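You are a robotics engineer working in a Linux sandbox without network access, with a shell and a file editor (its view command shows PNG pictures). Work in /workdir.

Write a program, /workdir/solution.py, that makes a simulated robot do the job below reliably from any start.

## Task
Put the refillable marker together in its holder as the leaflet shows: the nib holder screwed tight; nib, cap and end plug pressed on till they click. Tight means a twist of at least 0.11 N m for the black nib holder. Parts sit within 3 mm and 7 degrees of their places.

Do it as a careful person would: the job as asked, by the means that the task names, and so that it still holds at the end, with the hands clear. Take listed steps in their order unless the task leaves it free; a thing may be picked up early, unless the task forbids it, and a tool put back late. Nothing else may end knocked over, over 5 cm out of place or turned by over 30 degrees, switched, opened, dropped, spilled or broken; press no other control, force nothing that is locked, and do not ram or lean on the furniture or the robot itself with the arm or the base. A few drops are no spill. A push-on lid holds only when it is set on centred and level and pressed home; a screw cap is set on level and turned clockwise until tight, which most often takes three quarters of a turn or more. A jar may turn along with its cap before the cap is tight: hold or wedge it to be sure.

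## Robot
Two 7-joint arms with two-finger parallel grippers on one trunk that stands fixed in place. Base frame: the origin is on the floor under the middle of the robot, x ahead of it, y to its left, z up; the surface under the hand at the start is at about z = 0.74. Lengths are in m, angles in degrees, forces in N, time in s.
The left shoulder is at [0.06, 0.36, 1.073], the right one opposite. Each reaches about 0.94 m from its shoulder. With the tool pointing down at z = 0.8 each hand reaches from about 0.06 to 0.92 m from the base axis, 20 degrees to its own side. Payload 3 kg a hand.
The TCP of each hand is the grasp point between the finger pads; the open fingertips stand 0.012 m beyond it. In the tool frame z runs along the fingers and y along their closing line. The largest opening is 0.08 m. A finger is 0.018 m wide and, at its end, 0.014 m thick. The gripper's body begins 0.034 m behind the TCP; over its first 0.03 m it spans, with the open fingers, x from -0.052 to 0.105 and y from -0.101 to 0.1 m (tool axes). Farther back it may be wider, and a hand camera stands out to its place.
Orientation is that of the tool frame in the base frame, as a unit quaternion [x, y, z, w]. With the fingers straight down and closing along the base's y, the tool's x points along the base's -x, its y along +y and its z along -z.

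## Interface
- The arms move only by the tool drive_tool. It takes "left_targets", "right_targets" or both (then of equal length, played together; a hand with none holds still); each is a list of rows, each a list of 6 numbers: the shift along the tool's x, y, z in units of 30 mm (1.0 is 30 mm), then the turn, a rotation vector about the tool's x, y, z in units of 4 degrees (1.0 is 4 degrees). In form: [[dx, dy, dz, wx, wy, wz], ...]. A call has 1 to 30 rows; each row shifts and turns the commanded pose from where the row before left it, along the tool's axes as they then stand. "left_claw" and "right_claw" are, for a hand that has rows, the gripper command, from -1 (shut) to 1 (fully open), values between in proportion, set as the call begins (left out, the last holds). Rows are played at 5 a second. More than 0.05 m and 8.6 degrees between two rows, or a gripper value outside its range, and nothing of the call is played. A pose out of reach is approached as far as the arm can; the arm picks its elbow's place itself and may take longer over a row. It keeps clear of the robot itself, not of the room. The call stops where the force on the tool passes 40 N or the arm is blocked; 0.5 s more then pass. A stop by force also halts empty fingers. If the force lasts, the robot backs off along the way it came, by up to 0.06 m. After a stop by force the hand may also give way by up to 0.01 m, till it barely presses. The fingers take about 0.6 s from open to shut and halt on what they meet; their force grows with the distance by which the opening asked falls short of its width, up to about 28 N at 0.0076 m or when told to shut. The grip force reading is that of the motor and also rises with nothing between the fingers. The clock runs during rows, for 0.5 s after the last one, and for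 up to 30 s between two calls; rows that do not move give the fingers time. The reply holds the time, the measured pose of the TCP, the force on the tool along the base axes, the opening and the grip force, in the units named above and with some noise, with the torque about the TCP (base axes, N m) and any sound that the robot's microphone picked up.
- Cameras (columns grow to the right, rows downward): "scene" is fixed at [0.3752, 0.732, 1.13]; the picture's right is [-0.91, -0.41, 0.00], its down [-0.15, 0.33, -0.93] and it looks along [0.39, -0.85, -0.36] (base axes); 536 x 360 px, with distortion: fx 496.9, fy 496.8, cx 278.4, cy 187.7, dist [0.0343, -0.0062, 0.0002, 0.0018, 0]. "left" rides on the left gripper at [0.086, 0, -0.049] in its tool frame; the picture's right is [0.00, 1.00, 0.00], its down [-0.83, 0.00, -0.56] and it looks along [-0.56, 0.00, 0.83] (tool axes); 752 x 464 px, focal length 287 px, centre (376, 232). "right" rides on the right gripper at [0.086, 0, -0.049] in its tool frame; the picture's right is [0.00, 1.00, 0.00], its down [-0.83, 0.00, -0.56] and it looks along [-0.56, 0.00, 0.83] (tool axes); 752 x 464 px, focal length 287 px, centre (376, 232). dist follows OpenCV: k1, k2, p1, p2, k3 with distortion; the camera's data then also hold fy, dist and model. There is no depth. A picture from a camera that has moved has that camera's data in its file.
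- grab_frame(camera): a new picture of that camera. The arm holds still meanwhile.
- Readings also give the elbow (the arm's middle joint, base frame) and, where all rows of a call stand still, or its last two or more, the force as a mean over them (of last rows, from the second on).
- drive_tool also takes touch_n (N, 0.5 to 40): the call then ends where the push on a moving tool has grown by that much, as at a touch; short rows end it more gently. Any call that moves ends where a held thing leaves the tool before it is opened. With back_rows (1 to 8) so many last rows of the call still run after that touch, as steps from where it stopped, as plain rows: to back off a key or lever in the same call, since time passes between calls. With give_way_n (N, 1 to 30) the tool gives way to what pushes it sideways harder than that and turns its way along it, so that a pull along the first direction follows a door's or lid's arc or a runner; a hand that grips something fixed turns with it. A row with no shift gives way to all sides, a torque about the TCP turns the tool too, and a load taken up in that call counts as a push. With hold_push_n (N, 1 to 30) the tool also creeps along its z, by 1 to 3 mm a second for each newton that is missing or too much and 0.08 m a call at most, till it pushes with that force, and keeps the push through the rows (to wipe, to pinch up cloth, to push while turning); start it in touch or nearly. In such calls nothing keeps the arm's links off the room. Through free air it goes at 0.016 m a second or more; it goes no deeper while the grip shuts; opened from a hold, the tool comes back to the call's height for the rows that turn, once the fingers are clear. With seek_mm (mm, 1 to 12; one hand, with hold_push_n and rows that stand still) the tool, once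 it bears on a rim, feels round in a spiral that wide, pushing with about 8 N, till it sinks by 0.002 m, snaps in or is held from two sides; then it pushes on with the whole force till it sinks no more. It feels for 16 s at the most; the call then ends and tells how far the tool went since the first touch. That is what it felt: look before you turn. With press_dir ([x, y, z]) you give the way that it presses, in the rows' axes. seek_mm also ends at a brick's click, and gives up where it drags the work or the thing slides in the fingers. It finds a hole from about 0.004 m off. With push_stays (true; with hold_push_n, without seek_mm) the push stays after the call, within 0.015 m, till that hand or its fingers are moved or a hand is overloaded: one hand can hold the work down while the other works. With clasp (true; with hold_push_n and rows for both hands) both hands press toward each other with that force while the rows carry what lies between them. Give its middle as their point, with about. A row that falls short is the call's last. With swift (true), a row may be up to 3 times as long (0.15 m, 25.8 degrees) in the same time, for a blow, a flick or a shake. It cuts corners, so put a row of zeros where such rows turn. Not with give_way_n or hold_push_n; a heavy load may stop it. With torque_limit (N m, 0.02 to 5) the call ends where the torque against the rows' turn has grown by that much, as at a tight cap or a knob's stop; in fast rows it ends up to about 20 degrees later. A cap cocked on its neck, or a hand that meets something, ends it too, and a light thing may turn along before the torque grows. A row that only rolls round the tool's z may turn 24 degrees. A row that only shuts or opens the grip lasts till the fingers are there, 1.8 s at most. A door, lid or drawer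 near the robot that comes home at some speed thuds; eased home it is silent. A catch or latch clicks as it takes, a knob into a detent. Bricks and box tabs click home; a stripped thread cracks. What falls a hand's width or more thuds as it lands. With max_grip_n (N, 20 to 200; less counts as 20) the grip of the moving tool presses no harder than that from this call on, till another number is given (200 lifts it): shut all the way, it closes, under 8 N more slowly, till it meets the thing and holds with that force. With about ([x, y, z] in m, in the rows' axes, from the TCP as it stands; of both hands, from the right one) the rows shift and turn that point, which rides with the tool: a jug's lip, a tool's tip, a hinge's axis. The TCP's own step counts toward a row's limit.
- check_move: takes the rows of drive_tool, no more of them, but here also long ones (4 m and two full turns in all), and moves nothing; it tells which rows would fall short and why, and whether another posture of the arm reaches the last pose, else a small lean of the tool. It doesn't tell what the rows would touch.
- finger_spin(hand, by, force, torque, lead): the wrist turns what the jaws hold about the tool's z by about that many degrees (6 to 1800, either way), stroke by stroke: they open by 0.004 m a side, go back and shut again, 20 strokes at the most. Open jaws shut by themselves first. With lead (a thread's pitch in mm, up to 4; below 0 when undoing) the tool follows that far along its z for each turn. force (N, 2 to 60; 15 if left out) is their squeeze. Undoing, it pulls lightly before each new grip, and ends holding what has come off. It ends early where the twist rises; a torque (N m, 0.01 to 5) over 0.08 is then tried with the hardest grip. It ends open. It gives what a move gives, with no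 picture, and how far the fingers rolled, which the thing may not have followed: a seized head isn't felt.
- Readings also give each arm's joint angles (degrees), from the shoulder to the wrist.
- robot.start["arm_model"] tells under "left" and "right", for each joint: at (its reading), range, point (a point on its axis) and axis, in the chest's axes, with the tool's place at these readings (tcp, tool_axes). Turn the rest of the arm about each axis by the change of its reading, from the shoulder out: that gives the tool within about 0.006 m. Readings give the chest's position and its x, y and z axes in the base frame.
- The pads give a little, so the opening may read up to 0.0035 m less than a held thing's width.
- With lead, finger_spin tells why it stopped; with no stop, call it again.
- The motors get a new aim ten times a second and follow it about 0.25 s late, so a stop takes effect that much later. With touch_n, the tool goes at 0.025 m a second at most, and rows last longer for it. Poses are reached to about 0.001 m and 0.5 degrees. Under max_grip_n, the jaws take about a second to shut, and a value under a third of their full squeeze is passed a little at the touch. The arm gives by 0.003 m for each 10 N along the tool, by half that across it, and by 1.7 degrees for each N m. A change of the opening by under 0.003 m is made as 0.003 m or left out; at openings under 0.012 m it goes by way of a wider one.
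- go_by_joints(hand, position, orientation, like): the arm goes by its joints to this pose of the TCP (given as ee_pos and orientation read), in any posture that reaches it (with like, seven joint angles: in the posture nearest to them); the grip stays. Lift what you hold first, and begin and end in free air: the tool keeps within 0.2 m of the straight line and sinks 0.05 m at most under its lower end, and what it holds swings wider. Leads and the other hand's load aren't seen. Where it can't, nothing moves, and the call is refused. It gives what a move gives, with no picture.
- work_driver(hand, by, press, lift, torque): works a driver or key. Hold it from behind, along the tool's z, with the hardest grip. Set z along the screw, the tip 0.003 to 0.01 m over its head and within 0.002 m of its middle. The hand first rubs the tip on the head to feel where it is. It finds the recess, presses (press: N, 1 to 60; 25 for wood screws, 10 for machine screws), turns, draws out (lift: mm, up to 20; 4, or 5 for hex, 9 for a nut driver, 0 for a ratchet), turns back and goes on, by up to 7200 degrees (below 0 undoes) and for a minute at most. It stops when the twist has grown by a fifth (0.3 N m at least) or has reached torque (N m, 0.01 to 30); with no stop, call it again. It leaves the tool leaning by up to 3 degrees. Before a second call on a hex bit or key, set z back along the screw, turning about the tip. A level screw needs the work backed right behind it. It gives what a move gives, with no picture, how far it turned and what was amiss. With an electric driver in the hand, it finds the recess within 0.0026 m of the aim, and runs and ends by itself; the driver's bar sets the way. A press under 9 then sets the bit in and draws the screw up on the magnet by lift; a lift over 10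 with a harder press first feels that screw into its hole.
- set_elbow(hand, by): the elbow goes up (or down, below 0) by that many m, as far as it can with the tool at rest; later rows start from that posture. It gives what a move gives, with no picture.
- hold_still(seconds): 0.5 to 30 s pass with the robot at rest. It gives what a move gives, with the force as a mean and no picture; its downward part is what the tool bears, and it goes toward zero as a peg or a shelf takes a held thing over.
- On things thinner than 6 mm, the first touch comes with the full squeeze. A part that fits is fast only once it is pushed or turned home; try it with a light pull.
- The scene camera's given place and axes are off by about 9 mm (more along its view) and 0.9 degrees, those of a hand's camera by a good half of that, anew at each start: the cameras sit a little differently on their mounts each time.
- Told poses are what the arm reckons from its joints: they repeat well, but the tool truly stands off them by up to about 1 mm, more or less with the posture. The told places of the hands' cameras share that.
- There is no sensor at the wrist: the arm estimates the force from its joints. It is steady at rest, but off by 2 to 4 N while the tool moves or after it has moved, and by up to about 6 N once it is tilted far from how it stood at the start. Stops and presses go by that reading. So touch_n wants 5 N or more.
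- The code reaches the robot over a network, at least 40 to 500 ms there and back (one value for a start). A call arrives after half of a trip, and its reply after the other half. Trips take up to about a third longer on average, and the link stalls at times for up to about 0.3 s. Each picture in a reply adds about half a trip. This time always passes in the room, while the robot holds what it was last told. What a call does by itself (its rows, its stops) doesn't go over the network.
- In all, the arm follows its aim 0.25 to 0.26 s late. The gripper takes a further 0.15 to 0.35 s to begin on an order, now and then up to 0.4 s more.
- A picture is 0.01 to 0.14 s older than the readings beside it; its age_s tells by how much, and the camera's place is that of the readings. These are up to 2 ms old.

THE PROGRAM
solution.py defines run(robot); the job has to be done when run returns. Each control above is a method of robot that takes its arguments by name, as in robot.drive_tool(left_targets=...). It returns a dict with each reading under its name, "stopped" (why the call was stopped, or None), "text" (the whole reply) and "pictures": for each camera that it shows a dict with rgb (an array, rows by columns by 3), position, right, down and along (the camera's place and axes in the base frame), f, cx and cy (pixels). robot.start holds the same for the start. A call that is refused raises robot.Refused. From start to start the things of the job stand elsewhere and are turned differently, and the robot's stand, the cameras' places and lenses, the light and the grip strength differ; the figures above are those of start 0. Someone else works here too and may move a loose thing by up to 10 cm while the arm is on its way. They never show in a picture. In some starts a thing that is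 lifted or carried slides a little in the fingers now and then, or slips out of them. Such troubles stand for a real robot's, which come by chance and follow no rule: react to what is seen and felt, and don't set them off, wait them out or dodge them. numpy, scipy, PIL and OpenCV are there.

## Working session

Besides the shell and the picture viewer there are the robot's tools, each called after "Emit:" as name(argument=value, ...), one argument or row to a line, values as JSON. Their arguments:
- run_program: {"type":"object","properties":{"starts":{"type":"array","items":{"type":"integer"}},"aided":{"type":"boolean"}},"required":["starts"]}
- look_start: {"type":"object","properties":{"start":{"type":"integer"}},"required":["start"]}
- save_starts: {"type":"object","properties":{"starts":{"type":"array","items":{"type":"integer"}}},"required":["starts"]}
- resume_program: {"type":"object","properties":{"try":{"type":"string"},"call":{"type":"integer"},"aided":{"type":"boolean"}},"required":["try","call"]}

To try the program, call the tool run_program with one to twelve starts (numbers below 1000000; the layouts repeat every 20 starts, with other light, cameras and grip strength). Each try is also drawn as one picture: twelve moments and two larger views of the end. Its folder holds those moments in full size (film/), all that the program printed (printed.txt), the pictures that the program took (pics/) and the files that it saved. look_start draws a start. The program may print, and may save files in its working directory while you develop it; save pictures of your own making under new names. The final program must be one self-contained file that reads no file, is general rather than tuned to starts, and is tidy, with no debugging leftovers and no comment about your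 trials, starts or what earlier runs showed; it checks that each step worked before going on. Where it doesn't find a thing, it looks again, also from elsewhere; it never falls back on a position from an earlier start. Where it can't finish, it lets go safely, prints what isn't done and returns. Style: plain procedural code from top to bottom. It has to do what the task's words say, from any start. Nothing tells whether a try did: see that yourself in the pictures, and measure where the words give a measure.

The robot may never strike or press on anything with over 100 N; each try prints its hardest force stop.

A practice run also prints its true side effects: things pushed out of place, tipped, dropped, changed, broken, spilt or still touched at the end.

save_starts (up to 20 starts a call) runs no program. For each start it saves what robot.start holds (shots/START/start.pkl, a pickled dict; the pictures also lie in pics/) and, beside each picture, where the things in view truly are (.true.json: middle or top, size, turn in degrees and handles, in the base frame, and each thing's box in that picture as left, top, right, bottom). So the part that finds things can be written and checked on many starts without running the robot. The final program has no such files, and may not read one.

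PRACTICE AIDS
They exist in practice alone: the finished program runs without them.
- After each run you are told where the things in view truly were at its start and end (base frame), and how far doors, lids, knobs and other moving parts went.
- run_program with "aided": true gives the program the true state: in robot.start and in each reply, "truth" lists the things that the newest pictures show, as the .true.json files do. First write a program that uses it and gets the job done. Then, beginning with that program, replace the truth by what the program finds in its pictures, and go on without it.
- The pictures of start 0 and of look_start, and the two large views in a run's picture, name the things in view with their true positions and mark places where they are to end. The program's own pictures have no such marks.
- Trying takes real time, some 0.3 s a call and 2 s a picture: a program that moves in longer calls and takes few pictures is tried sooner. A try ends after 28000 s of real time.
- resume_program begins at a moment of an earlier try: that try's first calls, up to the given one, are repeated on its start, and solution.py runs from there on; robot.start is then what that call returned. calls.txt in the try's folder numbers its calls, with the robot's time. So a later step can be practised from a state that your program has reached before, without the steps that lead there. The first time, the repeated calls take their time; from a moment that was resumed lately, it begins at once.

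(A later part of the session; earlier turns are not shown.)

```bash
cd /workdir && sed -n 1,420p solution.py
```

```text
"""Puts the refillable marker together in its holder.

The left hand sets the barrel, the cartridge and the collar; the right hand screws on the nib
holder and presses on the nib, the cap and the end plug. Everything is found with the hand
cameras: colours give the rough place, and a fit of the thing's outline to the picture's edges
gives the exact one. A part that slips is sought again; one that has fallen over is passed from
hand to hand to stand it up.
"""
from types import SimpleNamespace

import cv2
import numpy as np
from scipy.optimize import least_squares
from scipy.spatial.transform import Rotation

# ---------------------------------------------------------------------------------------------
# The things. Shapes are in mm, about an upright axis, from the foot; 0 sides means round.
#   pieces: solids (sides, from z, to z, radius there, radius here)
#   rings:  edges (sides, z, radius, which half shows: 1 the far one, -1 the near one, 0 all)
#   marks:  colours (kind, z, radius) that show when it stands in its place
#   hue:    a mark that shows however the part lies
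#   socket: the solids in which the part stands on its tray
# The rest is in m, N and degrees.
#   symmetry: the turn after which a thing that is not round looks the same
#   tilts: the angles of its axis at which it can come to rest
#   rest, home: height of the foot over the table, on the tray and in the marker
#   grip, width: where over the foot it is held, and how thick it is there
#   push: the force that seats it
#   entered: how near it must come to its seat before it may be let go
#   tips, shoulder: the opening at which the fingertips bear on it, and how far over its foot
#   locks: it is home only once it has clicked or come tight
#   thread, pitch: how far it screws down, in all and in one turn

HOLDER = dict(
    name='holder', rest=0.0, symmetry=180,
    pieces=[(4, 0, 20.9, 49.8, 49.8), (6, 20.9, 47, 17.9, 17.9)],
    rings=[(4, 20.7, 49.85, 0), (6, 21.2, 17.9, 0), (6, 46.8, 17.9, 0), (6, 47.2, 11.8, 0)],
    marks=[('brass', 47, 15), ('brass', 47, 16), ('grey', 21, 42)])
BARREL = dict(
    name='barrel', hand='left', tilts=(0, 90), hue=('grey', 50, 4), symmetry=60,
    rest=0.005, home=0.022, grip=0.081, width=0.020, push=8, entered=0.004, tips=0.0, shoulder=0.105,
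    pieces=[(6, 0, 85, 10.05, 10.05), (0, 85, 105, 8.1, 8.1)],
    rings=[(6, 0.1, 9.9, 0), (6, 85.5, 9.8, 0), (0, 105.3, 7.9, 1), (0, 104.8, 6.05, 1), (0, 105.3, 6.1, -1)],
    marks=[('dark', 105, 2), ('brown', 10, 15), ('wood', 0, 28)], socket=[(6, 0, 20, 15, 15)])
CARTRIDGE = dict(
    name='cartridge', hand='left', tilts=(0, 90), hue=('teal', 54, 2),
    rest=0.005, home=0.034, grip=0.110, width=0.011, push=28, entered=0.080, tips=0.0, shoulder=0.108,
    pieces=[(0, 0, 108, 5.38, 5.38)],
    rings=[(0, 0.5, 5.2, 0), (0, 11.1, 5.4, 0), (0, 17.1, 5.3, 0), (0, 90.5, 5.7, 0), (0, 96.6, 5.45, 0),
           (0, 107.8, 5.1, 1)],
    marks=[('teal', 30, 2), ('teal', 65, 2), ('teal', 107, 2), ('wood', 0, 22)], socket=[(0, 0, 20, 10.4, 10.4)])
COLLAR = dict(
    name='collar', hand='left', tilts=(0,), hue=('teal', 7, 10),
    rest=0.010, home=0.107, grip=0.010, width=0.023, push=16, entered=0.017, tips=0.018, shoulder=0.008,
    pieces=[(0, 0, 8, 11.7, 11.7)],
    rings=[(0, 0.45, 11.7, 0), (0, 8.1, 11.6, 1), (0, 7.65, 8.4, -1)],
    marks=[('teal', 8, 10), ('teal', 6, 10.5), ('wood', 5, 2), ('wood', -5, 22)], socket=[])
NIB_HOLDER = dict(
    name='nib holder', hand='right', tilts=(0, 98), hue=('dark', 20, 5), locks=True, thread=0.006, pitch=0.002,
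    rest=0.005, home=0.115, grip=0.031, width=0.018, push=8, entered=0.003,
    pieces=[(0, 0, 16, 11.7, 11.7), (0, 16, 36, 9, 9), (0, 36, 42, 7.05, 7.05)],
    rings=[(0, 0.2, 11.7, 0), (0, 16, 11.4, 1), (0, 35.9, 8.8, 1), (0, 41.9, 6.9, 1)],
    marks=[('dark', 4, 8), ('dark', 22, 6), ('dark', 41, 4), ('light', 0, 24)], socket=[])
NIB = dict(
    name='nib', hand='right', tilts=(0, 90), hue=('teal', 7, 1), locks=True,
    rest=0.007, home=0.143, grip=0.027, width=0.011, push=30, entered=0.006, tips=0.008, shoulder=0.022,
    pieces=[(0, 0, 14, 3.47, 3.47), (0, 14, 22, 5.74, 5.74), (0, 22, 28, 3.5, 3.5), (0, 28, 34, 3.65, 1.35)],
    rings=[(0, 0.45, 3.4, 0), (0, 13.9, 5.75, 0), (0, 22.2, 5.6, 1), (0, 22.1, 3.55, 0)],
    marks=[('teal', 26, 1), ('brown', 2, 8), ('wood', 0, 20)], socket=[(0, -2, 14, 9.1, 9.1)])
CAP = dict(
    name='cap', hand='right', tilts=(0, 90, 180), hue=('grey', 30, 6), locks=True,
    rest=0.005, home=0.131, grip=0.045, width=0.024, push=30, entered=0.010, tips=0.0, shoulder=0.060,
    pieces=[(0, 0, 60, 12.1, 12.1)],
    rings=[(0, 0, 9.1, 0), (0, 0.35, 12.2, 0), (0, 60.1, 11.9, 0), (0, 59.7, 5.1, -1), (0, 59.3, 5, 1)],
    marks=[('grey', 45, 6), ('white', 60, 8.5), ('wood', 0, 22), ('wood', 0, 30)], socket=[])
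PLUG = dict(
    name='end plug', hand='right', tilts=(0, 180), hue=('teal', 10, 5), locks=True,
    rest=0.007, home=0.186, grip=0.019, width=0.021, push=30, entered=0.003, tips=0.0, shoulder=0.014,
    pieces=[(0, 0, 5, 4.8, 4.8), (0, 5, 12, 10.6, 10.6), (0, 12, 14, 10.6, 9.6)],
    rings=[(0, 0, 4.8, 0), (0, 4.9, 10.6, 0), (0, 14, 9.6, 1)],
    marks=[('teal', 14, 2), ('teal', 14, 8), ('wood', 0, 24)], socket=[(0, -2, 5, 10.2, 10.2)])
PARTS = [BARREL, CARTRIDGE, COLLAR, NIB_HOLDER, NIB, CAP, PLUG]

# Edges of a finger's dark pad, in mm and tool axes, with y counted from the pad's face.
PAD_EDGES = [((8.3, 1.6, 9.8), (8.3, 8.1, 9.8)), ((9.7, 9.2, -6.1), (9.7, 9.2, 5.9)),
             ((-7.4, 7.4, -7), (7.6, 7.4, -7)), ((-6.8, 1, -6.7), (-6.8, 7, -6.7)),
             ((-8.4, 0.3, -6.6), (-8.4, 0.3, -1.6))]

# Boxes (low corner, high corner) round the gripper's body and its open fingers, in tool axes.
GRIPPER_BOXES = np.array([[(-0.055, -0.105, -0.3), (0.11, 0.105, -0.034)],
                          [(-0.012, -0.05, -0.034), (0.012, 0.05, 0.012)]])

# Places are given for the left hand, and mirrored for the right one. A lookout is x, y, z, yaw.
SHOULDER = np.array([0.06, 0.36, 1.073])
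PARKING = np.array([0.50, 0.36, 1.02])
MEETING = np.array([0.47, 0.0, 1.03])
LOOKOUTS = [(0.60, 0.12, 1.03, 0), (0.62, 0.26, 1.03, 10), (0.60, 0.0, 1.03, -30), (0.48, 0.14, 1.03, 0)]
BENCH_MIDDLE, BENCH_HALF = (0.66, 0.0), (0.22, 0.45)
NEAR_MIDDLE, NEAR_HALF = (0.60, 0.0), (0.15, 0.45)    # where the fingers can point straight down
BENCH_COLOUR = np.array([130, 134, 121])    # every picture's colours are scaled to give the bench this one
TABLE = 0.74

# Joint angles with the elbow up, away from the room's walls: the fingers point down, or toward the other hand.
FINGERS_DOWN = [0, -15, 0, 143, 0, 52, 0]
FINGERS_INWARD = [0, -10, 0, 140, 80, 65, -100]

WIDE = 0.052         # opening with which the fingers pass round a part
SPRING = 0.0005      # m that the arm's aim lies beyond the tool for each N of push
TURNING_GRIP = 27    # N; so gripped, the nib holder comes tight but does not take the holder along
TIGHT = 0.16         # N m; the 0.11 asked for, with a margin
NUDGES = np.array([(0, 0), (-1, 0), (1, 0), (0, 0), (0, 1), (0, -1), (-2, 0), (2, 0)]) * 0.0015    # ahead, to the left

DOWN = np.diag([-1.0, 1.0, -1.0])
UP = np.array([0.0, 0.0, 1.0])


class NotDone(Exception):
    """A step could not be finished."""


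class Slipped(NotDone):
    """The held part has left the fingers."""


# ---------------------------------------------------------------------------------------------
# Geometry. A frame is (axes, origin). A pose is (x, y, z, tilt about x, tilt about y, yaw).

def turn(rotvec):
    return Rotation.from_rotvec(rotvec).as_matrix()


def frame_of(pose):
    return turn([pose[3], pose[4], 0]) @ turn([0, 0, pose[5]]), np.array(pose[:3])


def pose_of(frame):
    axes, origin = frame
    tilt = np.cross(UP, axes[:, 2])
    tilt *= np.arccos(np.clip(axes[2, 2], -1, 1)) / max(np.linalg.norm(tilt), 1e-9)
    level = turn(-tilt) @ axes
    return np.r_[origin, tilt[:2], np.arctan2(level[1, 0], level[0, 0])]


def upright(pose):
    return np.hypot(pose[3], pose[4]) < np.radians(20)


def compose(outer, inner):
    return outer[0] @ inner[0], outer[1] + outer[0] @ inner[1]


def relative(outer, frame):
    return outer[0].T @ frame[0], outer[0].T @ (frame[1] - outer[1])


def lattice(half, step):
    """The points of a grid that reaches `half` to each side of zero."""
    axes = [np.arange(-h, h + step / 2, step) for h in half]
    return np.stack(np.meshgrid(*axes), -1).reshape(-1, len(half))


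def corners(sides):
    return 2 * np.pi * (np.arange(sides) + 0.5 * (sides == 4)) / sides


def circle(angles, radius, z):
    return np.c_[radius * np.cos(angles), radius * np.sin(angles), np.full(len(angles), z)]


def height(thing):
    return max(piece[2] for piece in thing['pieces']) / 1000


def surface(shape):
    """Points all over the shape, in m."""
    return np.vstack([circle(corners(8), radius, z) for _, z0, z1, r0, r1 in shape['pieces']
                      for z, radius in np.linspace((z0, r0), (z1, r1), 8)]) / 1000


def hidden(pieces, points, eye):
    """Tells which points lie behind or in one of the solids, seen from the eye."""
    out = np.zeros(len(points), bool)
    for sides, z0, z1, r0, r1 in pieces:
        n = sides or 24
        shrink = 1.0 if sides else np.cos(np.pi / n)
        slope = (r1 - r0) / (z1 - z0) * shrink
        normals = np.vstack([circle(corners(n) + np.pi / n, 1, -slope), UP, -UP])
        limits = np.r_[np.full(n, r0 * shrink - slope * z0 - 0.3), z1 - 0.8, -z0 - 0.5]
        rate = (eye - points) @ normals.T
        along = (limits - points @ normals.T) / np.where(np.abs(rate) < 1e-9, 1e-9, rate)
        out |= np.where(rate < 0, along, 0).max(1) < np.where(rate < 0, 1, along).min(1).clip(None, 1)
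    return out


def outline(shape, eye, gap):
    """Points on the shape's visible edges, `gap` apart, and the edges' directions there."""
    lines = list(shape.get('lines', []))
    points, tangents = [], []
    for sides, z, radius, half in shape['rings']:
        if sides:
            ends = circle(corners(sides), radius / np.cos(np.pi / sides), z)
            lines += [(0.92 * a + 0.08 * b, 0.08 * a + 0.92 * b) for a, b in zip(ends, np.roll(ends, 1, 0))]
        else:
            angles = corners(max(12, int(2 * np.pi * radius / gap)))
            angles = angles[half * (circle(angles, 1, 0) @ eye) <= 0]
            points.append(circle(angles, radius, z))
            tangents.append(circle(angles + np.pi / 2, 1, 0))
    for sides, z0, z1, r0, r1 in shape['pieces']:
        level = r0 + (r1 - r0) / (z1 - z0) * (eye[2] - z0)
        if sides:
            facing = circle(corners(sides) + np.pi / sides, 1, 0) @ eye > level
            angles, widen = corners(sides)[facing != np.roll(facing, 1)], 1 / np.cos(np.pi / sides)
        elif abs(level) < np.hypot(*eye[:2]):
            angles = np.arctan2(eye[1], eye[0]) + np.array([-1, 1]) * np.arccos(level / np.hypot(*eye[:2]))
            widen = 1
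        else:
            continue
        lines += zip(circle(angles, r0 * widen, z0), circle(angles, r1 * widen, z1))
    for a, b in lines:
        length = np.linalg.norm(b - a)
        count = max(1, int(length / gap))
        points.append(a + np.outer((np.arange(count) + 0.5) / count, b - a))
        tangents.append(np.tile((b - a) / length, (count, 1)))
    points, tangents = np.vstack(points), np.vstack(tangents)
    seen = ~hidden(shape['pieces'], points, eye)
    return points[seen], tangents[seen]


def on_tray(part):
    """The part together with the socket in which it stands."""
    rings = [(sides, z, radius, 0) for sides, z0, z1, radius, _ in part['socket'] for z in (z0, z1)]
    return dict(part, pieces=part['pieces'] + part['socket'], rings=part['rings'] + rings)


def off_tray(part, rest):
    """The part as it stands anywhere else, with its foot `rest` over the table."""
    marks = [mark for mark in part['marks'] if mark[0] not in ('wood', 'brown', 'light')]
    return dict(part, rest=rest, marks=marks)


def holder_with(parts):
    """The holder together with the parts that sit in it."""
    pieces = [(sides, z0 + 1000 * part['home'], z1 + 1000 * part['home'], r0, r1)
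              for part in parts for sides, z0, z1, r0, r1 in part['pieces']]
    rings = [(sides, z + 1000 * part['home'], radius, half)
             for part in parts for sides, z, radius, half in part['rings']]
    return dict(HOLDER, pieces=HOLDER['pieces'] + pieces, rings=HOLDER['rings'] + rings)


def pad_shape(opening):
    face = np.array([0, 500 * opening, 0])
    return dict(pieces=[], rings=[], lines=[((face + a) * side, (face + b) * side)
                                            for side in ([1, 1, 1], [1, -1, 1]) for a, b in PAD_EDGES])


# ---------------------------------------------------------------------------------------------
# Pictures. A mount is the camera's place and rotation vector in the tool's frame.

def picture_frame(picture):
    return np.array([picture['right'], picture['down'], picture['along']]).T, np.array(picture['position'])


def make_view(picture, told_mount, mount, balance, opening):
    """A picture made ready for measuring, with the tool's frame at that moment."""
    axes, eye = picture_frame(picture)
    axes = axes @ turn(told_mount[3:]).T
    raw = cv2.GaussianBlur(picture['rgb'].astype(np.float32), (0, 0), 0.7)
    rgb = raw * balance.astype(np.float32)
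    red = np.log((rgb[..., 0] + 5) / (rgb[..., 1] + 5))
    yellow = np.log((rgb[..., 1] + 5) / (rgb[..., 2] + 5))
    bright = rgb.mean(2)
    warm = red + yellow + 0.12 * ramp(raw[..., 0], 235, 250)
    pale = rgb[..., 2] / (cv2.blur(rgb[..., 2], (81, 81)) + 1)
    colours = dict(
        teal=ramp(red, -0.15, -0.35),
        brass=ramp(yellow, 0.45, 0.8) * ramp(red, 0.0, 0.1),
        brown=ramp(red, 0.18, 0.27) * ramp(yellow, 0.3, 0.4),
        wood=ramp(warm, 0.2, 0.35) * ramp(bright, 50, 70),
        grey=ramp(red + yellow, 0.45, 0.25) * ramp(red, -0.25, -0.12) * ramp(bright, 60, 85),
        white=ramp(pale, 0.75, 1.3) * ramp(red + yellow, 0.45, 0.3) * ramp(red, -0.25, -0.12),
        dark=ramp(bright, 80, 50) * ramp(red, -0.35, -0.15),
        light=ramp(bright, 55, 80))
    return SimpleNamespace(
        image=16 * np.sqrt(rgb + 8), colours=colours, median=np.median(raw, (0, 1)), opening=opening, mount=mount,
        tool=(axes, eye - axes @ told_mount[:3]),
        f=picture['f'], centre=np.array([picture['cx'], picture['cy']]))


def ramp(values, zero, one):
    return np.clip((values - zero) / (one - zero), 0, 1)


def camera(view, mount=None):
    mount = view.mount if mount is None else mount
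    axes, origin = view.tool
    return axes @ turn(mount[3:]), origin + axes @ mount[:3]


def project(view, points, mount=None):
    axes, eye = camera(view, mount)
    ahead = (points - eye) @ axes
    return view.f * ahead[..., :2] / np.maximum(ahead[..., 2:], 1e-3) + view.centre


def sample(image, pixels):
    """The image's values at pixels of any array shape."""
    flat = pixels.reshape(-1, 2).astype(np.float32)
    padded = np.vstack([flat, np.zeros((-len(flat) % 1024, 2), np.float32)]).reshape(-1, 1024, 2)
    values = cv2.remap(image, padded, None, cv2.INTER_LINEAR, borderMode=cv2.BORDER_REPLICATE)
    return values.reshape(-1, *image.shape[2:])[:len(flat)].reshape(*pixels.shape[:-1], *image.shape[2:])


def in_picture(view, pixels):
    return np.all((pixels > 3) & (pixels < np.array(view.image.shape[1::-1]) - 4), axis=-1)


def contour(view, shape, frame, screens=(), mount=None, gap=1.5):
    """The shape's visible edge points (m, its own axes), their pixels and the normals there.

    `screens` lists (pieces, frame) of whatever may stand in the way.
    """
    axes, origin = frame
    eye = camera(view, mount)[1]
    points, tangents = outline(shape, 1000 * (eye - origin) @ axes, gap)
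    places = points / 1000 @ axes.T + origin
    pixels = project(view, places, mount)
    steps = project(view, places + 1e-4 * tangents @ axes.T, mount) - pixels
    normals = steps[:, ::-1] * [1, -1] / np.maximum(np.linalg.norm(steps, axis=1, keepdims=True), 1e-9)
    seen = in_picture(view, pixels)
    for pieces, (their_axes, their_origin) in screens:
        seen &= ~hidden(pieces, 1000 * (places - their_origin) @ their_axes, 1000 * (eye - their_origin) @ their_axes)
    return points[seen] / 1000, pixels[seen], normals[seen]


def nearest_edges(view, pixels, normals, reach):
    """For each pixel the best edge along its normal, and how clear that edge is (0 to 1)."""
    offsets = np.arange(-reach - 1, reach + 1.01, 0.5)
    line = pixels[:, None] + offsets[:, None] * normals[:, None]
    sideways = (normals[:, ::-1] * [1, -1])[:, None]
    profile = sum(sample(view.image, line + k * sideways) for k in (-1, 0, 1)) / 3
    slope = np.linalg.norm(profile[:, 2:] - profile[:, :-2], axis=2)
    before, here, after, offsets = slope[:, :-2], slope[:, 1:-1], slope[:, 2:], offsets[2:-2]
    merit = here * np.exp(-(offsets / reach) ** 2) * (here >= before) * (here > after)
    best = np.arange(len(pixels)), merit.argmax(1)
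    offset = offsets[best[1]] + 0.25 * (before - after)[best] / np.minimum((before - 2 * here + after)[best], -1e-6)
    found = merit[best] > 0
    return pixels + (offset * found)[:, None] * normals, ramp(here[best], 2, 10) * found


def edge_score(view, shape, pose, shifts, screens=(), span=1, gap=2.5):
    """How well the outline lies within `span` pixels of edges at each shift of the pose (0 to 1)."""
    axes, origin = frame_of(pose)
    points, _, normals = contour(view, shape, (axes, origin), screens, gap=gap)
    if len(points) < 8:
        return np.zeros(len(shifts))
    pixels = project(view, points @ axes.T + origin + shifts[:, None])
    step = sample(view.image, pixels + span * normals) - sample(view.image, pixels - span * normals)
    return (np.minimum(np.linalg.norm(step, axis=-1) / 28, 1) * in_picture(view, pixels)).mean(1)


def best_shift(pose, shifts, scores):
    return np.r_[pose[:3] + shifts[scores.argmax()], pose[3:]], scores.max()


def search(view, shape, pose, shifts, screens=(), weights=1.0):
    """Tries the shifts of the pose; gives the pose that lies best on edges, and its score."""
    return best_shift(pose, shifts, weights * edge_score(view, shape, pose, shifts, screens))


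def refine(views, shape, pose, freedom, screens=(), told_mount=None):
    """Fits the pose to the edges, changing each number by about its freedom at most.

    With `told_mount` the camera's mount is fitted too, by the finger pads as well.
    Gives the pose, the mount and the share of the outline that lies on a clear edge.
    """
    x = np.r_[pose, views[0].mount]
    expected = np.r_[pose, x[6:] if told_mount is None else told_mount]
    spread = np.r_[freedom, np.repeat([0, 0] if told_mount is None else [0.006, 0.01], 3)]
    free = np.flatnonzero(spread)
    matches = []

    def misfit(x):
        moving = frame_of(x[:6])
        return np.concatenate([
            ((project(view, points @ (fixed or moving)[0].T + (fixed or moving)[1], x[6:]) - edges) * normals).sum(1)
            for view, fixed, points, normals, edges, _ in matches])

    for reach in (3, 2, 2, 1.5, 1.5):
        matches.clear()
        for view in views:
            traces = [(None, contour(view, shape, frame_of(x[:6]), screens, x[6:]))]
            if told_mount is not None:
                traces.append((view.tool, contour(view, pad_shape(view.opening), view.tool, (), x[6:], 0.75)))
            matches += [(view, fixed, points, normals, *nearest_edges(view, pixels, normals, reach))
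                        for fixed, (points, pixels, normals) in traces if len(points) >= 8]
        if not matches:
            return x[:6], x[6:], 0.0
        clarity = np.concatenate([match[5] for match in matches])
        for _ in range(3):
            error = misfit(x)
            change = np.array([misfit(x + 1e-5 * np.eye(12)[k]) - error for k in free]).T * spread[free] / 1e-5
            weighted = change.T * clarity / (1 + (error / (0.4 * reach)) ** 2) ** 2 / 2.25
            x[free] -= spread[free] * np.linalg.solve(weighted @ change + np.eye(len(free)),
                                                      weighted @ error + (x - expected)[free] / spread[free])
    return x[:6], x[6:], float(np.mean(clarity * (np.abs(misfit(x)) < 0.8)))


def colour_score(view, marks, places):
    """How well a thing's colours show if its foot is at each of the places (0 to 1)."""
    score = np.ones(len(places))
    for kind, z, radius in marks:
        pixels = project(view, places[:, None] + circle(corners(12), radius, z) / 1000)
        score *= (sample(view.colours[kind], pixels) * in_picture(view, pixels)).mean(1)
    return score ** (1 / len(marks))


def locate(view, thing, middle, half, screens=()):
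    """The pose of the thing, standing upright within `half` of `middle`, or None."""
    places = middle + lattice((*half, 0), 0.0025)
    colours = colour_score(view, thing['marks'], places)
```

```bash
cd /workdir && sed -n 420,800p solution.py
```

```text
    colours = colour_score(view, thing['marks'], places)
    best, best_merit = None, 0.28
    for _ in range(6):
        if colours.max() < 0.4:
            break
        place = places[colours.argmax()]
        colours[np.linalg.norm(places - place, axis=1) < 0.009] = 0
        shifts = lattice((0.004, 0.004, 0), 0.001)
        weights = np.sqrt(colour_score(view, thing['marks'], place + shifts))
        pose = max((search(view, thing, np.r_[place, 0, 0, np.radians(yaw)], shifts, screens, weights)
                    for yaw in range(0, thing.get('symmetry', 1), 5)), key=lambda result: result[1])[0]
        tilt = 0.01 * ('grip' in thing)
        pose, _, fit = refine([view], thing, pose, [0.003, 0.003, 0, tilt, tilt, 0.05], screens)
        merit = fit * colour_score(view, thing['marks'], pose[None, :3])[0]
        if merit > best_merit:
            best, best_merit = pose, merit
    return best


def locate_along(view, part, pose, lowest, highest, screens=()):
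    """The part's pose if it is at `pose` or shifted along its own axis within the bounds, or None."""
    axis = frame_of(pose)[0][:, 2]
    best, _, merit = refine([view], part, pose, [0.0005, 0.0005, 0.0003, 0.005, 0.005, 0.02], screens)
    merit += 0.04
    for shift in np.arange(lowest, highest + 0.001, 0.004):
        shifts = np.outer(np.arange(-0.002, 0.0021, 0.0005), axis)
        start = search(view, part, np.r_[pose[:3] + shift * axis, pose[3:]], shifts, screens)[0]
        shifted, _, fit = refine([view], part, start, [0.0005, 0.0005, 0.002, 0.005, 0.005, 0.02], screens)
        if fit > merit:
            best, merit = shifted, fit
    return best if merit > 0.36 else None


def but_worst(scores):
    """The mean over the views without the worst one, in which the thing may be hidden."""
    return np.sort(scores, 0)[1:].mean(0)


def resting_poses(views, part, tilt, middle, holder):
    """For each way that the part may point at this tilt: its likeliest pose near `middle`, and its score."""
    places = np.r_[middle, holder[2]] + lattice((0.05, 0.05, 0), 0.004)
    on_holder = np.abs((places - holder[:3]) @ frame_of(holder)[0]).max(1) < 0.05
    places[:, 2] += np.where(on_holder, 0.021, 0.002) - (surface(part) @ turn([0, tilt, 0])[2]).min()
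    kind, z, radius = part['hue']
    hue = but_worst([colour_score(view, [(kind, z * np.cos(tilt), radius)], places) for view in views])
    places, hue = places[hue > 0.3], hue[hue > 0.3]
    if len(places) == 0:
        return
    shifts, gap = places - places.mean(0), 2 + 50 * height(part)
    headings = np.radians(range(0, part.get('symmetry', 1), 15))
    for heading in corners(int(12 + 600 * height(part))) if np.sin(tilt) > 0.5 else headings:
        ahead = np.array([np.cos(heading), np.sin(heading), 0])
        foot = places.mean(0) - ahead * np.sin(tilt) * z / 1000
        pose = np.r_[foot, tilt * np.cross(UP, ahead)[:2], heading + np.radians(30)]
        edges = but_worst([edge_score(view, part, pose, shifts, (), 2, gap) for view in views])
        yield best_shift(pose, shifts, np.sqrt(hue) * edges)


def locate_fallen(views, part, middle, half, holder):
    """The pose of the part, however it has come to rest within about `half` of `middle`, or None."""
    best, best_merit = None, 0
    for tilt in np.radians(part['tilts']):
        rough = [result for offset in lattice(half, 0.1)
                 for result in resting_poses(views, part, tilt, middle + offset, holder)]
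        for pose, _ in sorted(rough, key=lambda result: -result[1])[:15]:
            for _ in range(3):
                pose, _, fit = refine(views, part, pose, [0.003, 0.003, 0.003, 0.05, 0.05, 0.1])
            merit = (fit - 0.46) * sum(len(contour(view, part, frame_of(pose))[0]) for view in views)
            if merit > best_merit:
                best, best_merit = pose, merit
    return best


def mount_by_pads(views, mount):
    """The rough mount at which the dark finger pads lie where the pictures show them."""
    mount = np.array(mount)
    for half, step in (((0.012, 0.012, 0.022), 0.001), ((0.001, 0.001, 0.001), 0.00025)):
        shifts = lattice(half, step) @ turn(mount[3:]).T
        score = 0
        for view in views:
            axes, origin = view.tool
            points, pixels, normals = contour(view, pad_shape(view.opening), view.tool, (), mount, 2.5)
            middles = [0.009, 0, -0.008] + np.outer(np.sign(points[:, 1]), [0, view.opening / 2 + 0.0045, 0])
            outward = np.sign(((pixels - project(view, middles @ axes.T + origin, mount)) * normals).sum(1))
            normals = normals * outward[:, None] * (1 + 1000 * step)
            pixels = project(view, (points - shifts[:, None]) @ axes.T + origin, mount)
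            grey = view.image.mean(2)
            score += np.clip((sample(grey, pixels + normals) - sample(grey, pixels - normals)) / 30, -1, 1).mean(1)
        mount[:3] += shifts[score.argmax()]
    return mount


def fit_mount(views, poses, told_mount):
    """The mount and the holder's pose that agree with all the views, and how well they do.

    `poses` holds the holder's pose as each view alone gave it.
    """
    spread = np.array([0.05, 0.05, 0.004, 1e-6, 1e-6, 0.3, 0.006, 0.006, 0.006, 0.01, 0.01, 0.01])
    start = np.r_[poses[-1], told_mount]
    traces = []
    for view, pose in zip(views, poses):
        pose = np.r_[pose[:5], pose[5] + np.pi * np.round((start[5] - pose[5]) / np.pi)]
        traces.append((view, None, *contour(view, HOLDER, frame_of(pose), gap=6)[:2]))
        traces.append((view, view.tool, *contour(view, pad_shape(view.opening), view.tool)[:2]))

    def misfit(steps):
        x = start + steps * spread
        errors = [steps]
        for view, fixed, points, pixels in traces:
            axes, origin = fixed or frame_of(x[:6])
            errors.append((project(view, points @ axes.T + origin, x[6:]) - pixels).ravel() / 3)
        return np.concatenate(errors)

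    x = start + least_squares(misfit, np.zeros(12)).x * spread
    for view in views:
        view.mount = x[6:]
    return refine(views, HOLDER, np.r_[x[:3], 0, 0, x[5]], [0.05, 0.05, 0.004, 0, 0, 0.3], told_mount=told_mount)


# ---------------------------------------------------------------------------------------------
# Moving. Besides its last reading and its last view, a hand keeps:
#   mount, balance, level: its camera's mount and colour gains, and the table's height as it sees it
#   seen: the poses of things, by name
#   part, lean, resting: the part that it took last, how the tool leant, and the tool's pose to put it down
#   held: that part's frame in the tool, or None once it is let go
#   locked: whether the part has clicked or come tight

def make_hand(robot, name):
    hand = SimpleNamespace(robot=robot, name=name, side=np.array([1, 1 if name == 'left' else -1, 1]),
                           balance=np.ones(3), level=TABLE, seen={},
                           part=None, lean=0.0, resting=None, held=None, locked=False)
    take_reading(hand, robot.start)
    picture = robot.start['pictures'][name]
    axes, origin = relative((hand.axes, hand.place), picture_frame(picture))
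    hand.told_mount = hand.mount = np.r_[origin, Rotation.from_matrix(axes).as_rotvec()]
    return hand


def take_reading(hand, reply):
    hand.place = np.array(reply[hand.name + '_ee_pos'])
    hand.axes = Rotation.from_quat(reply[hand.name + '_orientation']).as_matrix()
    hand.push = reply[hand.name + '_force'][2]
    hand.opening = reply[hand.name + '_opening']
    hand.locked |= 'snap' in str(reply.get('heard'))
    if hand.held is not None and (hand.opening < 0.003 or 'left the tool' in str(reply['stopped'])):
        hand.held = None
        raise Slipped(f"the {hand.part['name']} slipped out of the fingers")


def drive(hand, rows, **options):
    """Plays the rows; tells whether they ran to their end."""
    reply = hand.robot.drive_tool(**{hand.name + '_targets': rows}, **options)
    take_reading(hand, reply)
    return not reply['stopped']


def set_opening(hand, opening, force=200):
    drive(hand, [[0] * 6], max_grip_n=force, **{hand.name + '_claw': opening / 0.04 - 1})


def move(hand, place, axes=None, step=0.03, turn_step=7, **options):
    """Moves the tool in a straight line; tells whether it went all the way."""
    shift = place - hand.place
    rotvec = np.zeros(3) if axes is None else Rotation.from_matrix(hand.axes.T @ axes).as_rotvec()
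    count = 1 + int(max(np.linalg.norm(shift) / step, np.degrees(np.linalg.norm(rotvec)) / turn_step))
    rows = [(np.r_[shift @ hand.axes @ turn(rotvec * k / count) / 0.03, np.degrees(rotvec) / 4] / count).tolist()
            for k in range(count)]
    return all(drive(hand, rows[first:first + 30], **options) for first in range(0, count, 30))


def settle(hand, place, axes):
    """Takes out what the last move left short."""
    for _ in range(6):
        if np.linalg.norm((hand.place - place) / [0.0005, 0.0005, 0.0012]) < 1:
            break
        move(hand, place, axes)


def travel(hand, place, axes, floor):
    """Goes to the pose through free air; any long way is made no lower than `floor`."""
    legs = [(place, axes)]
    if np.linalg.norm((place - hand.place)[:2]) > 0.005 or np.abs(axes - hand.axes).max() > 0.15:
        if place[2] < floor:
            legs.insert(0, (np.r_[place[:2], floor], axes))
        if hand.place[2] < floor:
            legs.insert(0, (np.r_[hand.place[:2], floor], hand.axes))
    for leg in legs:
        if not move(hand, *leg):
            raise NotDone(f'the {hand.name} arm was stopped on its way')


def swing_to(hand, place, axes, posture):
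    """Goes to the pose by the joints, keeping near the posture."""
    reply = hand.robot.go_by_joints(hand=hand.name, position=place.tolist(),
                                    orientation=Rotation.from_matrix(axes).as_quat().tolist(), like=posture)
    take_reading(hand, reply)
    if reply['stopped']:
        raise NotDone(f'the {hand.name} arm was stopped on its way')


def press(hand, goal, limit):
    """Pushes down toward the goal and a little past it, until a click or a force of `limit`."""
    for _ in range(40):
        way = goal - hand.place
        if hand.locked or hand.push > limit or way[2] > 0.005:
            break
        stroke = max(SPRING * (limit - hand.push), 0.004)
        shift = np.r_[0.7 * np.clip(way[:2], -0.001, 0.001), np.clip(way[2] + 0.002, -stroke, -0.002)]
        if not move(hand, hand.place + shift, step=0.004, touch_n=max(limit, 12)):
            break


def open_fingers(hand):
    """Eases the push, and then opens."""
    move(hand, hand.place + UP * SPRING * max(0, hand.push - 2))
    hand.held = None
    set_opening(hand, WIDE)


def let_go(hand):
    open_fingers(hand)
    move(hand, hand.place + 0.04 * UP)


def park(hand):
    """Takes the hand aside and turns it back, by way of the middle of the wrist's range."""
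    floor = TABLE + height(holder_with(PARTS)) + 0.035
    if hand.axes[2, 2] > -0.8:
        swing_to(hand, PARKING * hand.side, DOWN, FINGERS_DOWN)
    if hand.axes[0, 0] > 0:
        travel(hand, np.r_[hand.place[:2], max(hand.place[2], floor)], wrist_midway(hand, hand.place), floor)
    travel(hand, PARKING * hand.side, DOWN, floor)


def tool_axes(yaw, lean):
    """The tool pointing down, turned by `yaw`, with its fingers swung forward by `lean`."""
    return turn([0, 0, yaw]) @ turn([0, -lean, 0]) @ DOWN


def bearing(hand, place):
    x, y, _ = place[:3] - SHOULDER * hand.side
    return np.arctan2(y, x)


def wrist_midway(hand, place):
    """The tool's axes from which any turn about the vertical can be made the short way round."""
    return tool_axes(bearing(hand, place) - np.radians(45) * hand.side[1], 0)


def lean_to_reach(hand, place, yaw):
    """The least lean that leaves the arm some bend; never so slight that it tips a gripped part."""
    for lean in np.radians([0, *range(11, 36)]):
        along = tool_axes(yaw, lean)[:, 2]
        wrist = place - 0.207 * along - SHOULDER * hand.side
        if np.hypot(wrist @ along, np.linalg.norm(np.cross(wrist, along)) - 0.088) < 0.71:
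            break
    return lean


def nearest_turn(angle, period, wanted):
    """Of the angles that are whole periods from `angle`, the one nearest to `wanted`."""
    return angle + period * np.round((wanted - angle) / period)


# ---------------------------------------------------------------------------------------------
# Finding things. `done` lists the parts that are in the holder.

def look(hand):
    picture = hand.robot.grab_frame(camera=hand.name)['pictures'][hand.name]
    hand.view = make_view(picture, hand.told_mount, hand.mount, hand.balance, hand.opening)


def look_from(hand, lookout, floor):
    travel(hand, lookout[:3] * hand.side, tool_axes(np.radians(lookout[3]) * hand.side[1], 0), floor)
    look(hand)


def spot(hand, thing):
    """Seeks the thing in the last picture, first where it was, then all over the table."""
    screens = [] if hand.held is None else [(hand.part['pieces'], compose(hand.view.tool, hand.held))]
    areas = [(BENCH_MIDDLE, BENCH_HALF)]
    if thing['name'] in hand.seen:
        areas.insert(0, (hand.seen.pop(thing['name'])[:2], (0.01, 0.01)))
    for middle, half in areas:
        pose = locate(hand.view, thing, np.r_[middle, hand.level + thing['rest']], half, screens)
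        if pose is not None:
            hand.seen[thing['name']] = pose
            return pose
    return None


def find(hand, thing, floor):
    """The thing's pose as last seen, or else as it shows from one of the lookouts."""
    for lookout in LOOKOUTS:
        if thing['name'] not in hand.seen:
            look_from(hand, lookout, floor)
            spot(hand, thing)
    if thing['name'] not in hand.seen:
        raise NotDone(f"the {thing['name']} was not found")
    return hand.seen[thing['name']]


def calibrate(hand):
    """Finds how the camera truly sits, from the finger pads and the holder seen from several sides."""
    set_opening(hand, 0.08)
    for least_fit in (0.7, 0.6, 0.5):
        look_from(hand, LOOKOUTS[0], free_level(hand, []))
        hand.balance = BENCH_COLOUR / hand.view.median
        hand.mount = mount_by_pads([hand.view], hand.told_mount)
        hand.seen.clear()
        poses, views = [find(hand, HOLDER, free_level(hand, []))], [hand.view]
        for swing, lean, z in ((0, 0, 0.21), (45, 11, 0.16), (-45, 11, 0.16), (0, 25, 0.18)):
            place = poses[-1][:3] + z * UP
            yaw = bearing(hand, place) + np.radians(swing)
            lean = max(np.radians(lean), lean_to_reach(hand, place, yaw))
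            travel(hand, place, tool_axes(yaw, lean), free_level(hand, []))
            look(hand)
            if spot(hand, HOLDER) is not None:
                poses.append(hand.seen['holder'])
                views.append(hand.view)
        holder, mount, fit = fit_mount(views, poses, hand.told_mount)
        if len(views) > 3 and fit > least_fit:
            hand.mount, hand.level, hand.seen['holder'] = mount, holder[2], holder
            return
    raise NotDone(f'the {hand.name} camera gave no steady picture of the holder')


def survey(hand, done):
    """Finds the holder and this hand's parts."""
    hand.seen.clear()
    find(hand, holder_with(done), free_level(hand, done))
    for part in PARTS:
        if part['hand'] == hand.name:
            spot(hand, on_tray(part))


def free_level(hand, done):
    """The height at which the hand, with what it holds, passes over everything."""
    top = hand.level + max(height(holder_with(done)), CARTRIDGE['rest'] + height(CARTRIDGE))
    return top + 0.025 + (0.015 if hand.held is None else -(hand.axes @ hand.held[1])[2])


def check_grip(hand):
    """Takes a picture and measures how the part sits in the fingers."""
    look(hand)
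    part = hand.part
    pose = locate_along(hand.view, part, pose_of(compose(hand.view.tool, hand.held)), -height(part) / 2, 0.008)
    if pose is not None:
        hand.held = relative(hand.view.tool, frame_of(pose))


# ---------------------------------------------------------------------------------------------
# Taking a part from where it stands.

def room(hand, part, done, place, axes):
    """How far the gripper at this pose stays from all things but the part; more than 5 mm is not told."""
    others = [other for other in PARTS if other is not part and other not in done and other['name'] in hand.seen]
    points = np.vstack([hand.seen[thing['name']][:3] + surface(thing) for thing in [*others, holder_with(done)]])
    local = (points - place) @ axes
    return min(0.005, *(np.maximum(low - local, local - high).max(1).min() for low, high in GRIPPER_BOXES))


def choose_grip(hand, part, done):
    """The yaw and lean for taking the part: within reach, with the gripper clear of the rest."""
    pose, holder = hand.seen[part['name']], hand.seen['holder']
    carry = free_level(hand, done) + part['grip'] - 0.01
    far_lean = lean_to_reach(hand, np.r_[holder[:2], carry], bearing(hand, holder) + np.radians(30))
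    period = np.radians(part.get('symmetry', 10))
    middle = nearest_turn(pose[5], period, bearing(hand, pose) / 2)
    choices = []
    for yaw in middle + period * np.arange(-6, 7):
        if abs(yaw - bearing(hand, pose)) < np.radians(70):
            lean = max(far_lean, lean_to_reach(hand, np.r_[pose[:2], carry], yaw))
            clear = room(hand, part, done, grip_place(part, pose, lean), tool_axes(yaw, lean))
            choices.append((clear - 0.005 * lean - 0.001 * abs(yaw - middle), clear, yaw, lean))
    _, clear, yaw, lean = max(choices)
    if clear < -0.008:
        raise NotDone(f"there is no room to take the {part['name']}")
    return yaw, lean
```

```bash
cd /workdir && sed -n 800,1150p solution.py
```

```text
def grip_place(part, pose, lean):
    return pose[:3] + UP * (part['grip'] + 0.009 * np.sin(lean))


def pick_up(hand, part, done):
    """Takes the part from where it stands, looking again at each stage in case it was moved."""
    shape, misses = on_tray(part), 0
    for _ in range(8):
        set_opening(hand, WIDE)
        floor = free_level(hand, done)
        find(hand, holder_with(done), floor)
        if part['name'] not in hand.seen:
            shape = seek(hand, part, done, try_tray=misses < 2)
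        expected = hand.seen[part['name']]
        yaw, lean = choose_grip(hand, part, done)
        travel(hand, grip_place(part, expected, lean) + 0.06 * UP, tool_axes(yaw, lean), floor)
        look(hand)
        above = spot(hand, shape)
        misses += above is None
        if above is None or np.linalg.norm(above[:2] - expected[:2]) > 0.004:
            continue
        if 'symmetry' in part:
            yaw = nearest_turn(above[5], np.radians(part['symmetry']), yaw)
        arrived = move(hand, grip_place(part, above, lean), tool_axes(yaw, lean), step=0.005, touch_n=10)
        look(hand)
        pose, _, fit = refine([hand.view], shape, above, [0.002, 0.002, 0, 0.01, 0.01, 0.05])
        if not arrived or fit < 0.33 or np.linalg.norm(pose[:2] - above[:2]) > 0.0025:
            move(hand, hand.place + 0.06 * UP)
            continue
        yaw += (pose[5] - above[5]) * ('symmetry' in part)
        settle(hand, grip_place(part, pose, lean), tool_axes(yaw, lean))
        set_opening(hand, 0)
        if abs(hand.opening - part['width']) > 0.003:
            let_go(hand)
            continue
        hand.part, hand.lean, hand.resting = part, lean, (hand.place, hand.axes)
        hand.held = relative((hand.axes, hand.place), frame_of(np.r_[hand.place[:2], pose[2], 0, 0, yaw]))
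        move(hand, hand.place + 0.04 * UP, step=0.012)
        check_grip(hand)
        return
    raise NotDone(f"the {part['name']} could not be picked up")


def come_over(hand, place, axes, done):
    """Goes exactly to the pose, however far the wrist has to turn for it."""
    floor = free_level(hand, done)
    travel(hand, np.r_[place[:2], floor], wrist_midway(hand, place), floor)
    travel(hand, place, axes, floor)
    settle(hand, place, axes)
    if np.linalg.norm(hand.place - place) > 0.003 or np.abs(hand.axes - axes).max() > 0.15:
        raise NotDone(f'a place is out of the reach of the {hand.name} hand')


def set_down(hand, done):
    """Puts the held part down at its resting place."""
    place, axes = hand.resting
    come_over(hand, place + 0.04 * UP, axes, done)
    move(hand, place + 0.003 * UP, step=0.005, touch_n=6)
    hand.locked = False
    press(hand, place, 6)
    let_go(hand)


# ---------------------------------------------------------------------------------------------
# Getting back a part that is not where it was.

def look_closely(hand, part, middle, done):
    """The pose of the part that rests near `middle`, from three sides; None if it isn't there."""
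    floor, views = free_level(hand, done), []
    for yaw in bearing(hand, middle) + np.radians([-60, 0, 60]):
        place = np.r_[middle[:2] - 0.06 * np.array([np.cos(yaw), np.sin(yaw)]), floor]
        travel(hand, place, tool_axes(yaw, lean_to_reach(hand, place, yaw)), floor)
        look(hand)
        views.append(hand.view)
    return locate_fallen(views, part, middle[:2], (0, 0), find(hand, holder_with(done), floor))


def lift_fallen(hand, part, pose, done):
    """Takes a part that lies or is upside down from above, near its foot and with the camera on that side."""
    part_axes, foot = frame_of(pose)
    axis = part_axes[:, 2]
    lowest = max(hand.level, foot[2] + (surface(part) @ part_axes[2]).min())
    places = foot + np.outer(np.linspace(max(part['grip'] - 0.035, 0.005), 0.005, 5), axis)
    places[:, 2] = np.maximum(places[:, 2], lowest + 0.0135)
    yaws = [np.arctan2(axis[1], axis[0])] if axis[2] > -0.7 else bearing(hand, foot) + np.radians([0, -45, 45])
    grips = [(place, tool_axes(yaw, 0)) for place in places for yaw in yaws]
    place, axes = max(grips, key=lambda grip: room(hand, part, done, *grip))
    if room(hand, part, done, place, axes) < -0.008:
        raise NotDone(f"there is no room to take the fallen {part['name']}")
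    set_opening(hand, part['width'] + 0.016)
    come_over(hand, np.r_[place[:2], free_level(hand, done)], axes, done)
    if not move(hand, place, axes, step=0.005, touch_n=8):
        move(hand, hand.place + 0.001 * UP)
    set_opening(hand, 0)
    if abs(hand.opening - part['width']) > 0.004:
        let_go(hand)
        return
    hand.part, hand.resting = part, (hand.place, axes)
    hand.held = relative((hand.axes, np.r_[place[:2], hand.place[2]]), (part_axes, foot))
    move(hand, hand.place + 0.04 * UP, step=0.012)


def hand_over(giver, taker):
    """The taker comes along the part's axis and grips its top; if it has it, the giver lets go."""
    part, side = giver.part, giver.side[1]
    angle = np.arccos(np.clip(-giver.held[0][2, 2], -1, 1))
    crossed = angle > np.radians(135)
    half = side * (np.pi if crossed else angle) / 2
    swing_to(giver, MEETING, turn([-half, 0, 0]) @ tool_axes(-side * np.pi / 2, 0), FINGERS_INWARD)
    axes = turn([half, 0, 0]) @ tool_axes(0 if crossed else side * np.pi / 2, 0)
    frame = compose((giver.axes, giver.place), giver.held)
    place = frame[1] + part['grip'] * frame[0][:, 2]
    set_opening(taker, WIDE)
    swing_to(taker, place - 0.08 * axes[:, 2], axes, FINGERS_INWARD)
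    if move(taker, place, axes, step=0.005, touch_n=10):
        settle(taker, place, axes)
        set_opening(taker, 0)
    leaving = taker
    if abs(taker.opening - part['width']) < 0.004:
        taker.part, taker.held, giver.held = part, relative((taker.axes, taker.place), frame), None
        leaving = giver
    set_opening(leaving, WIDE)
    move(leaving, leaving.place - 0.08 * leaving.axes[:, 2])
    park(leaving)


def stand_up(hand, part, pose, done):
    """Stands the fallen part upright on the table in front of the holder; tells where it is then."""
    other = hand.other
    place = hand.seen['holder'][:3] + [-0.14, 0, part['grip']]
    other.resting = place, tool_axes(bearing(other, place), 0)
    try:
        lift_fallen(hand, part, pose, done)
        park(hand)
        if hand.held is not None:
            hand_over(hand, other)
    finally:
        park(hand)
        park(other)
    for carrier in (hand, other):
        if carrier.held is not None:
            set_down(carrier, done)
            park(carrier)
            return carrier.resting[0]
    return pose[:3]


def seek(hand, part, done, try_tray):
    """Finds the part anew and sees that it stands upright; gives its shape as it then stands.

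    From afar an empty socket can look like a full one, so the tray may be left out.
    """
    floor = free_level(hand, done)
    for back in (0, 0.15, 0):
        views = []
        for lookout in LOOKOUTS:
            look_from(hand, np.subtract(lookout, (back, 0, 0, 0)), floor)
            views.append(hand.view)
            pose = spot(hand, on_tray(part)) if try_tray else None
            if pose is not None and (hand.part is not part or np.linalg.norm(pose[:2] - hand.resting[0][:2]) < 0.004):
                return on_tray(part)
        holder = find(hand, holder_with(done), floor)
        pose = locate_fallen(views, part, np.subtract(NEAR_MIDDLE, (back, 0)), NEAR_HALF, holder)
        if pose is not None:
            axes, foot = frame_of(pose)
            pose = look_closely(hand, part, foot + axes[:, 2] * height(part) / 2, done)
        if pose is not None and not upright(pose):
            pose = look_closely(hand, part, stand_up(hand, part, pose, done), done)
        if pose is not None and upright(pose):
            hand.seen[part['name']] = pose
            return off_tray(part, pose[2] - hand.level)
    raise NotDone(f"the {part['name']} was not found standing")


# ---------------------------------------------------------------------------------------------
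# Putting a part into the marker.

def aim(hand, foot, part_yaw):
    """The tool's pose that has the held part's foot at `foot`."""
    yaw = bearing(hand, foot)
    if 'symmetry' in hand.part:
        ahead = pose_of((tool_axes(0, hand.lean) @ hand.held[0], foot))[5]
        yaw = nearest_turn(part_yaw - ahead, np.radians(hand.part['symmetry']), yaw)
    axes = tool_axes(yaw, hand.lean)
    return foot - axes @ hand.held[1], axes


def line_up(hand, done, nudge):
    """Brings the held part to just over the marker, on its axis."""
    marker = holder_with(done)
    gap = 0.025
    for _ in range(8):
        holder = find(hand, marker, free_level(hand, done))
        offset = turn(bearing(hand, holder) * UP) @ np.r_[nudge, height(marker) + gap]
        place, axes = aim(hand, holder[:3] + offset, holder[5])
        travel(hand, place, axes, free_level(hand, done))
        check_grip(hand)
        holder = spot(hand, marker)
        if holder is not None:
            corrected, axes = aim(hand, holder[:3] + offset, holder[5])
            steady = np.linalg.norm(corrected - place) < 0.003
            if steady and gap < 0.01:
                settle(hand, corrected, axes)
                return
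            gap = 0.008 if steady else 0.025
    raise NotDone(f"the {hand.part['name']} could not be lined up with the holder")


def lower_in(hand, part, done):
    """Lowers the part into its seat and pushes; if it does not enter, lifts it and tells so."""
    start, axes = hand.place, hand.axes
    rim = hand.level + height(holder_with(done))
    seat = hand.level + part['home'] + part.get('thread', 0)
    goal = start + UP * (seat - compose((axes, start), hand.held)[1][2])
    hand.locked = False
    move(hand, goal + 0.003 * UP, step=0.005, touch_n=6)
    press(hand, goal, 7)
    if hand.place[2] - goal[2] < rim - seat - 0.0015:
        press(hand, goal, part['push'])
        if hand.place[2] - goal[2] < part['entered']:
            return True
    move(hand, start, axes, step=0.005)
    return False


def screw_tight(hand, part, proud):
    """Turns the part clockwise through its whole thread and on, until a firm grip meets a firm twist."""
    holder = hand.seen['holder']
    swing = np.radians(30 if hand.lean else 50)
    yaw = bearing(hand, holder) + swing
    seated = grip_place(part, holder[:3] + part['home'] * UP, hand.lean)
    lead = part['pitch'] / (2 * np.pi)
    to_go = part['thread'] / lead + np.radians(90)
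    hand.locked = False
    for _ in range(32):
        place, axes = seated + max(proud, 0) * UP, tool_axes(yaw, hand.lean)
        travel(hand, place, axes, 0)
        settle(hand, place, axes)
        if to_go > 0:
            set_opening(hand, 0, TURNING_GRIP)
            move(hand, place - 2 * swing * lead * UP, tool_axes(yaw - 2 * swing, hand.lean))
        else:
            set_opening(hand, 0)
            move(hand, place, tool_axes(yaw - np.radians(20), hand.lean), turn_step=2, torque_limit=TIGHT)
        turned = Rotation.from_matrix(axes.T @ hand.axes).magnitude()
        if to_go <= 0 and turned < np.radians(10):
            hand.locked = True
            break
        to_go = to_go - turned if to_go > 0 else swing
        proud -= turned * lead
        set_opening(hand, part['width'] + 0.012)


def standing_proud(hand, part, done):
    """How far the part stands over its seat, as a new picture shows it; None if it isn't there."""
    look(hand)
    holder = spot(hand, holder_with(done + [part]))
    if holder is None:
        return None
    marker = holder_with(done)
    home = np.r_[holder[:3] + part['home'] * UP, holder[3:]]
    pose = locate_along(hand.view, part, home, 0, height(marker) - part['home'], [(marker['pieces'], frame_of(holder))])
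    return None if pose is None else pose[2] - home[2]


def leave_in_marker(hand, part, done):
    """Opens the fingers and lifts them off; a part that clings to one of them is first gripped anew."""
    open_fingers(hand)
    for _ in range(3):
        if standing_proud(hand, part, done) is not None:
            break
        set_opening(hand, 0)
        open_fingers(hand)
    move(hand, hand.place + 0.04 * UP)


def press_with_fingertips(hand, part, proud):
    holder = hand.seen['holder']
    axes = tool_axes(bearing(hand, holder), hand.lean)
    goal = holder[:3] + UP * (part['home'] + part['shoulder']) - axes @ [0.007 * (hand.lean > 0), 0, 0.012]
    above = goal + UP * (proud + height(part) - part['shoulder'] + 0.008)
    move(hand, np.r_[hand.place[:2], max(hand.place[2], above[2])])
    move(hand, above, axes)
    set_opening(hand, part['tips'])
    settle(hand, above, axes)
    move(hand, goal + 0.003 * UP, step=0.005, touch_n=6)
    press(hand, goal, part['push'] + 4)


def fit_part(hand, part, done):
    """Takes the part, puts it into the marker, and sees that it is home."""
    for nudge in NUDGES:
        try:
            if hand.held is None:
                pick_up(hand, part, done)
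            line_up(hand, done, nudge)
            if lower_in(hand, part, done):
                break
        except Slipped as trouble:
            print(f'Trying again: {trouble}.')
            hand.seen.pop(part['name'], None)
            set_opening(hand, WIDE)
            over_marker = 'holder' in hand.seen and np.linalg.norm(hand.place[:2] - hand.seen['holder'][:2]) < 0.01
            if over_marker and standing_proud(hand, part, done) is not None:
                break
    else:
        raise NotDone(f"the {part['name']} did not go into its seat")
    leave_in_marker(hand, part, done)
    for tries_left in (3, 2, 1, 0):
        proud = standing_proud(hand, part, done)
        if proud is None:
            move(hand, hand.place + 0.01 * UP, turn([0, 0, np.radians(15) * hand.side[1]]) @ hand.axes)
        elif proud < 0.002 and (hand.locked or not part.get('locks')):
            return
        elif tries_left and 'thread' in part:
            screw_tight(hand, part, proud)
            leave_in_marker(hand, part, done)
        elif tries_left:
            press_with_fingertips(hand, part, proud)
            let_go(hand)
    raise NotDone(f"the {part['name']} is not home")


def run(robot):
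    left, right = make_hand(robot, 'left'), make_hand(robot, 'right')
    left.other, right.other = right, left
    done = []
    try:
        park(left)
        calibrate(right)
        park(right)
        calibrate(left)
        for hand in (left, right):
            survey(hand, done)
            for part in PARTS:
                if part['hand'] == hand.name:
                    fit_part(hand, part, done)
                    done.append(part)
            park(hand)
        print('The marker is put together.')
    except (NotDone, robot.Refused) as trouble:
        print(f'Stopped: {trouble}. Not fitted:', ', '.join(part['name'] for part in PARTS[len(done):]) or 'nothing')
        for hand in sorted((left, right), key=lambda hand: hand.held is not None):
            try:
                park(hand)
                if hand.held is not None:
                    set_down(hand, done)
                    park(hand)
            except (NotDone, robot.Refused) as trouble:
                print(f'The {hand.name} hand could not be taken clear: {trouble}.')
```

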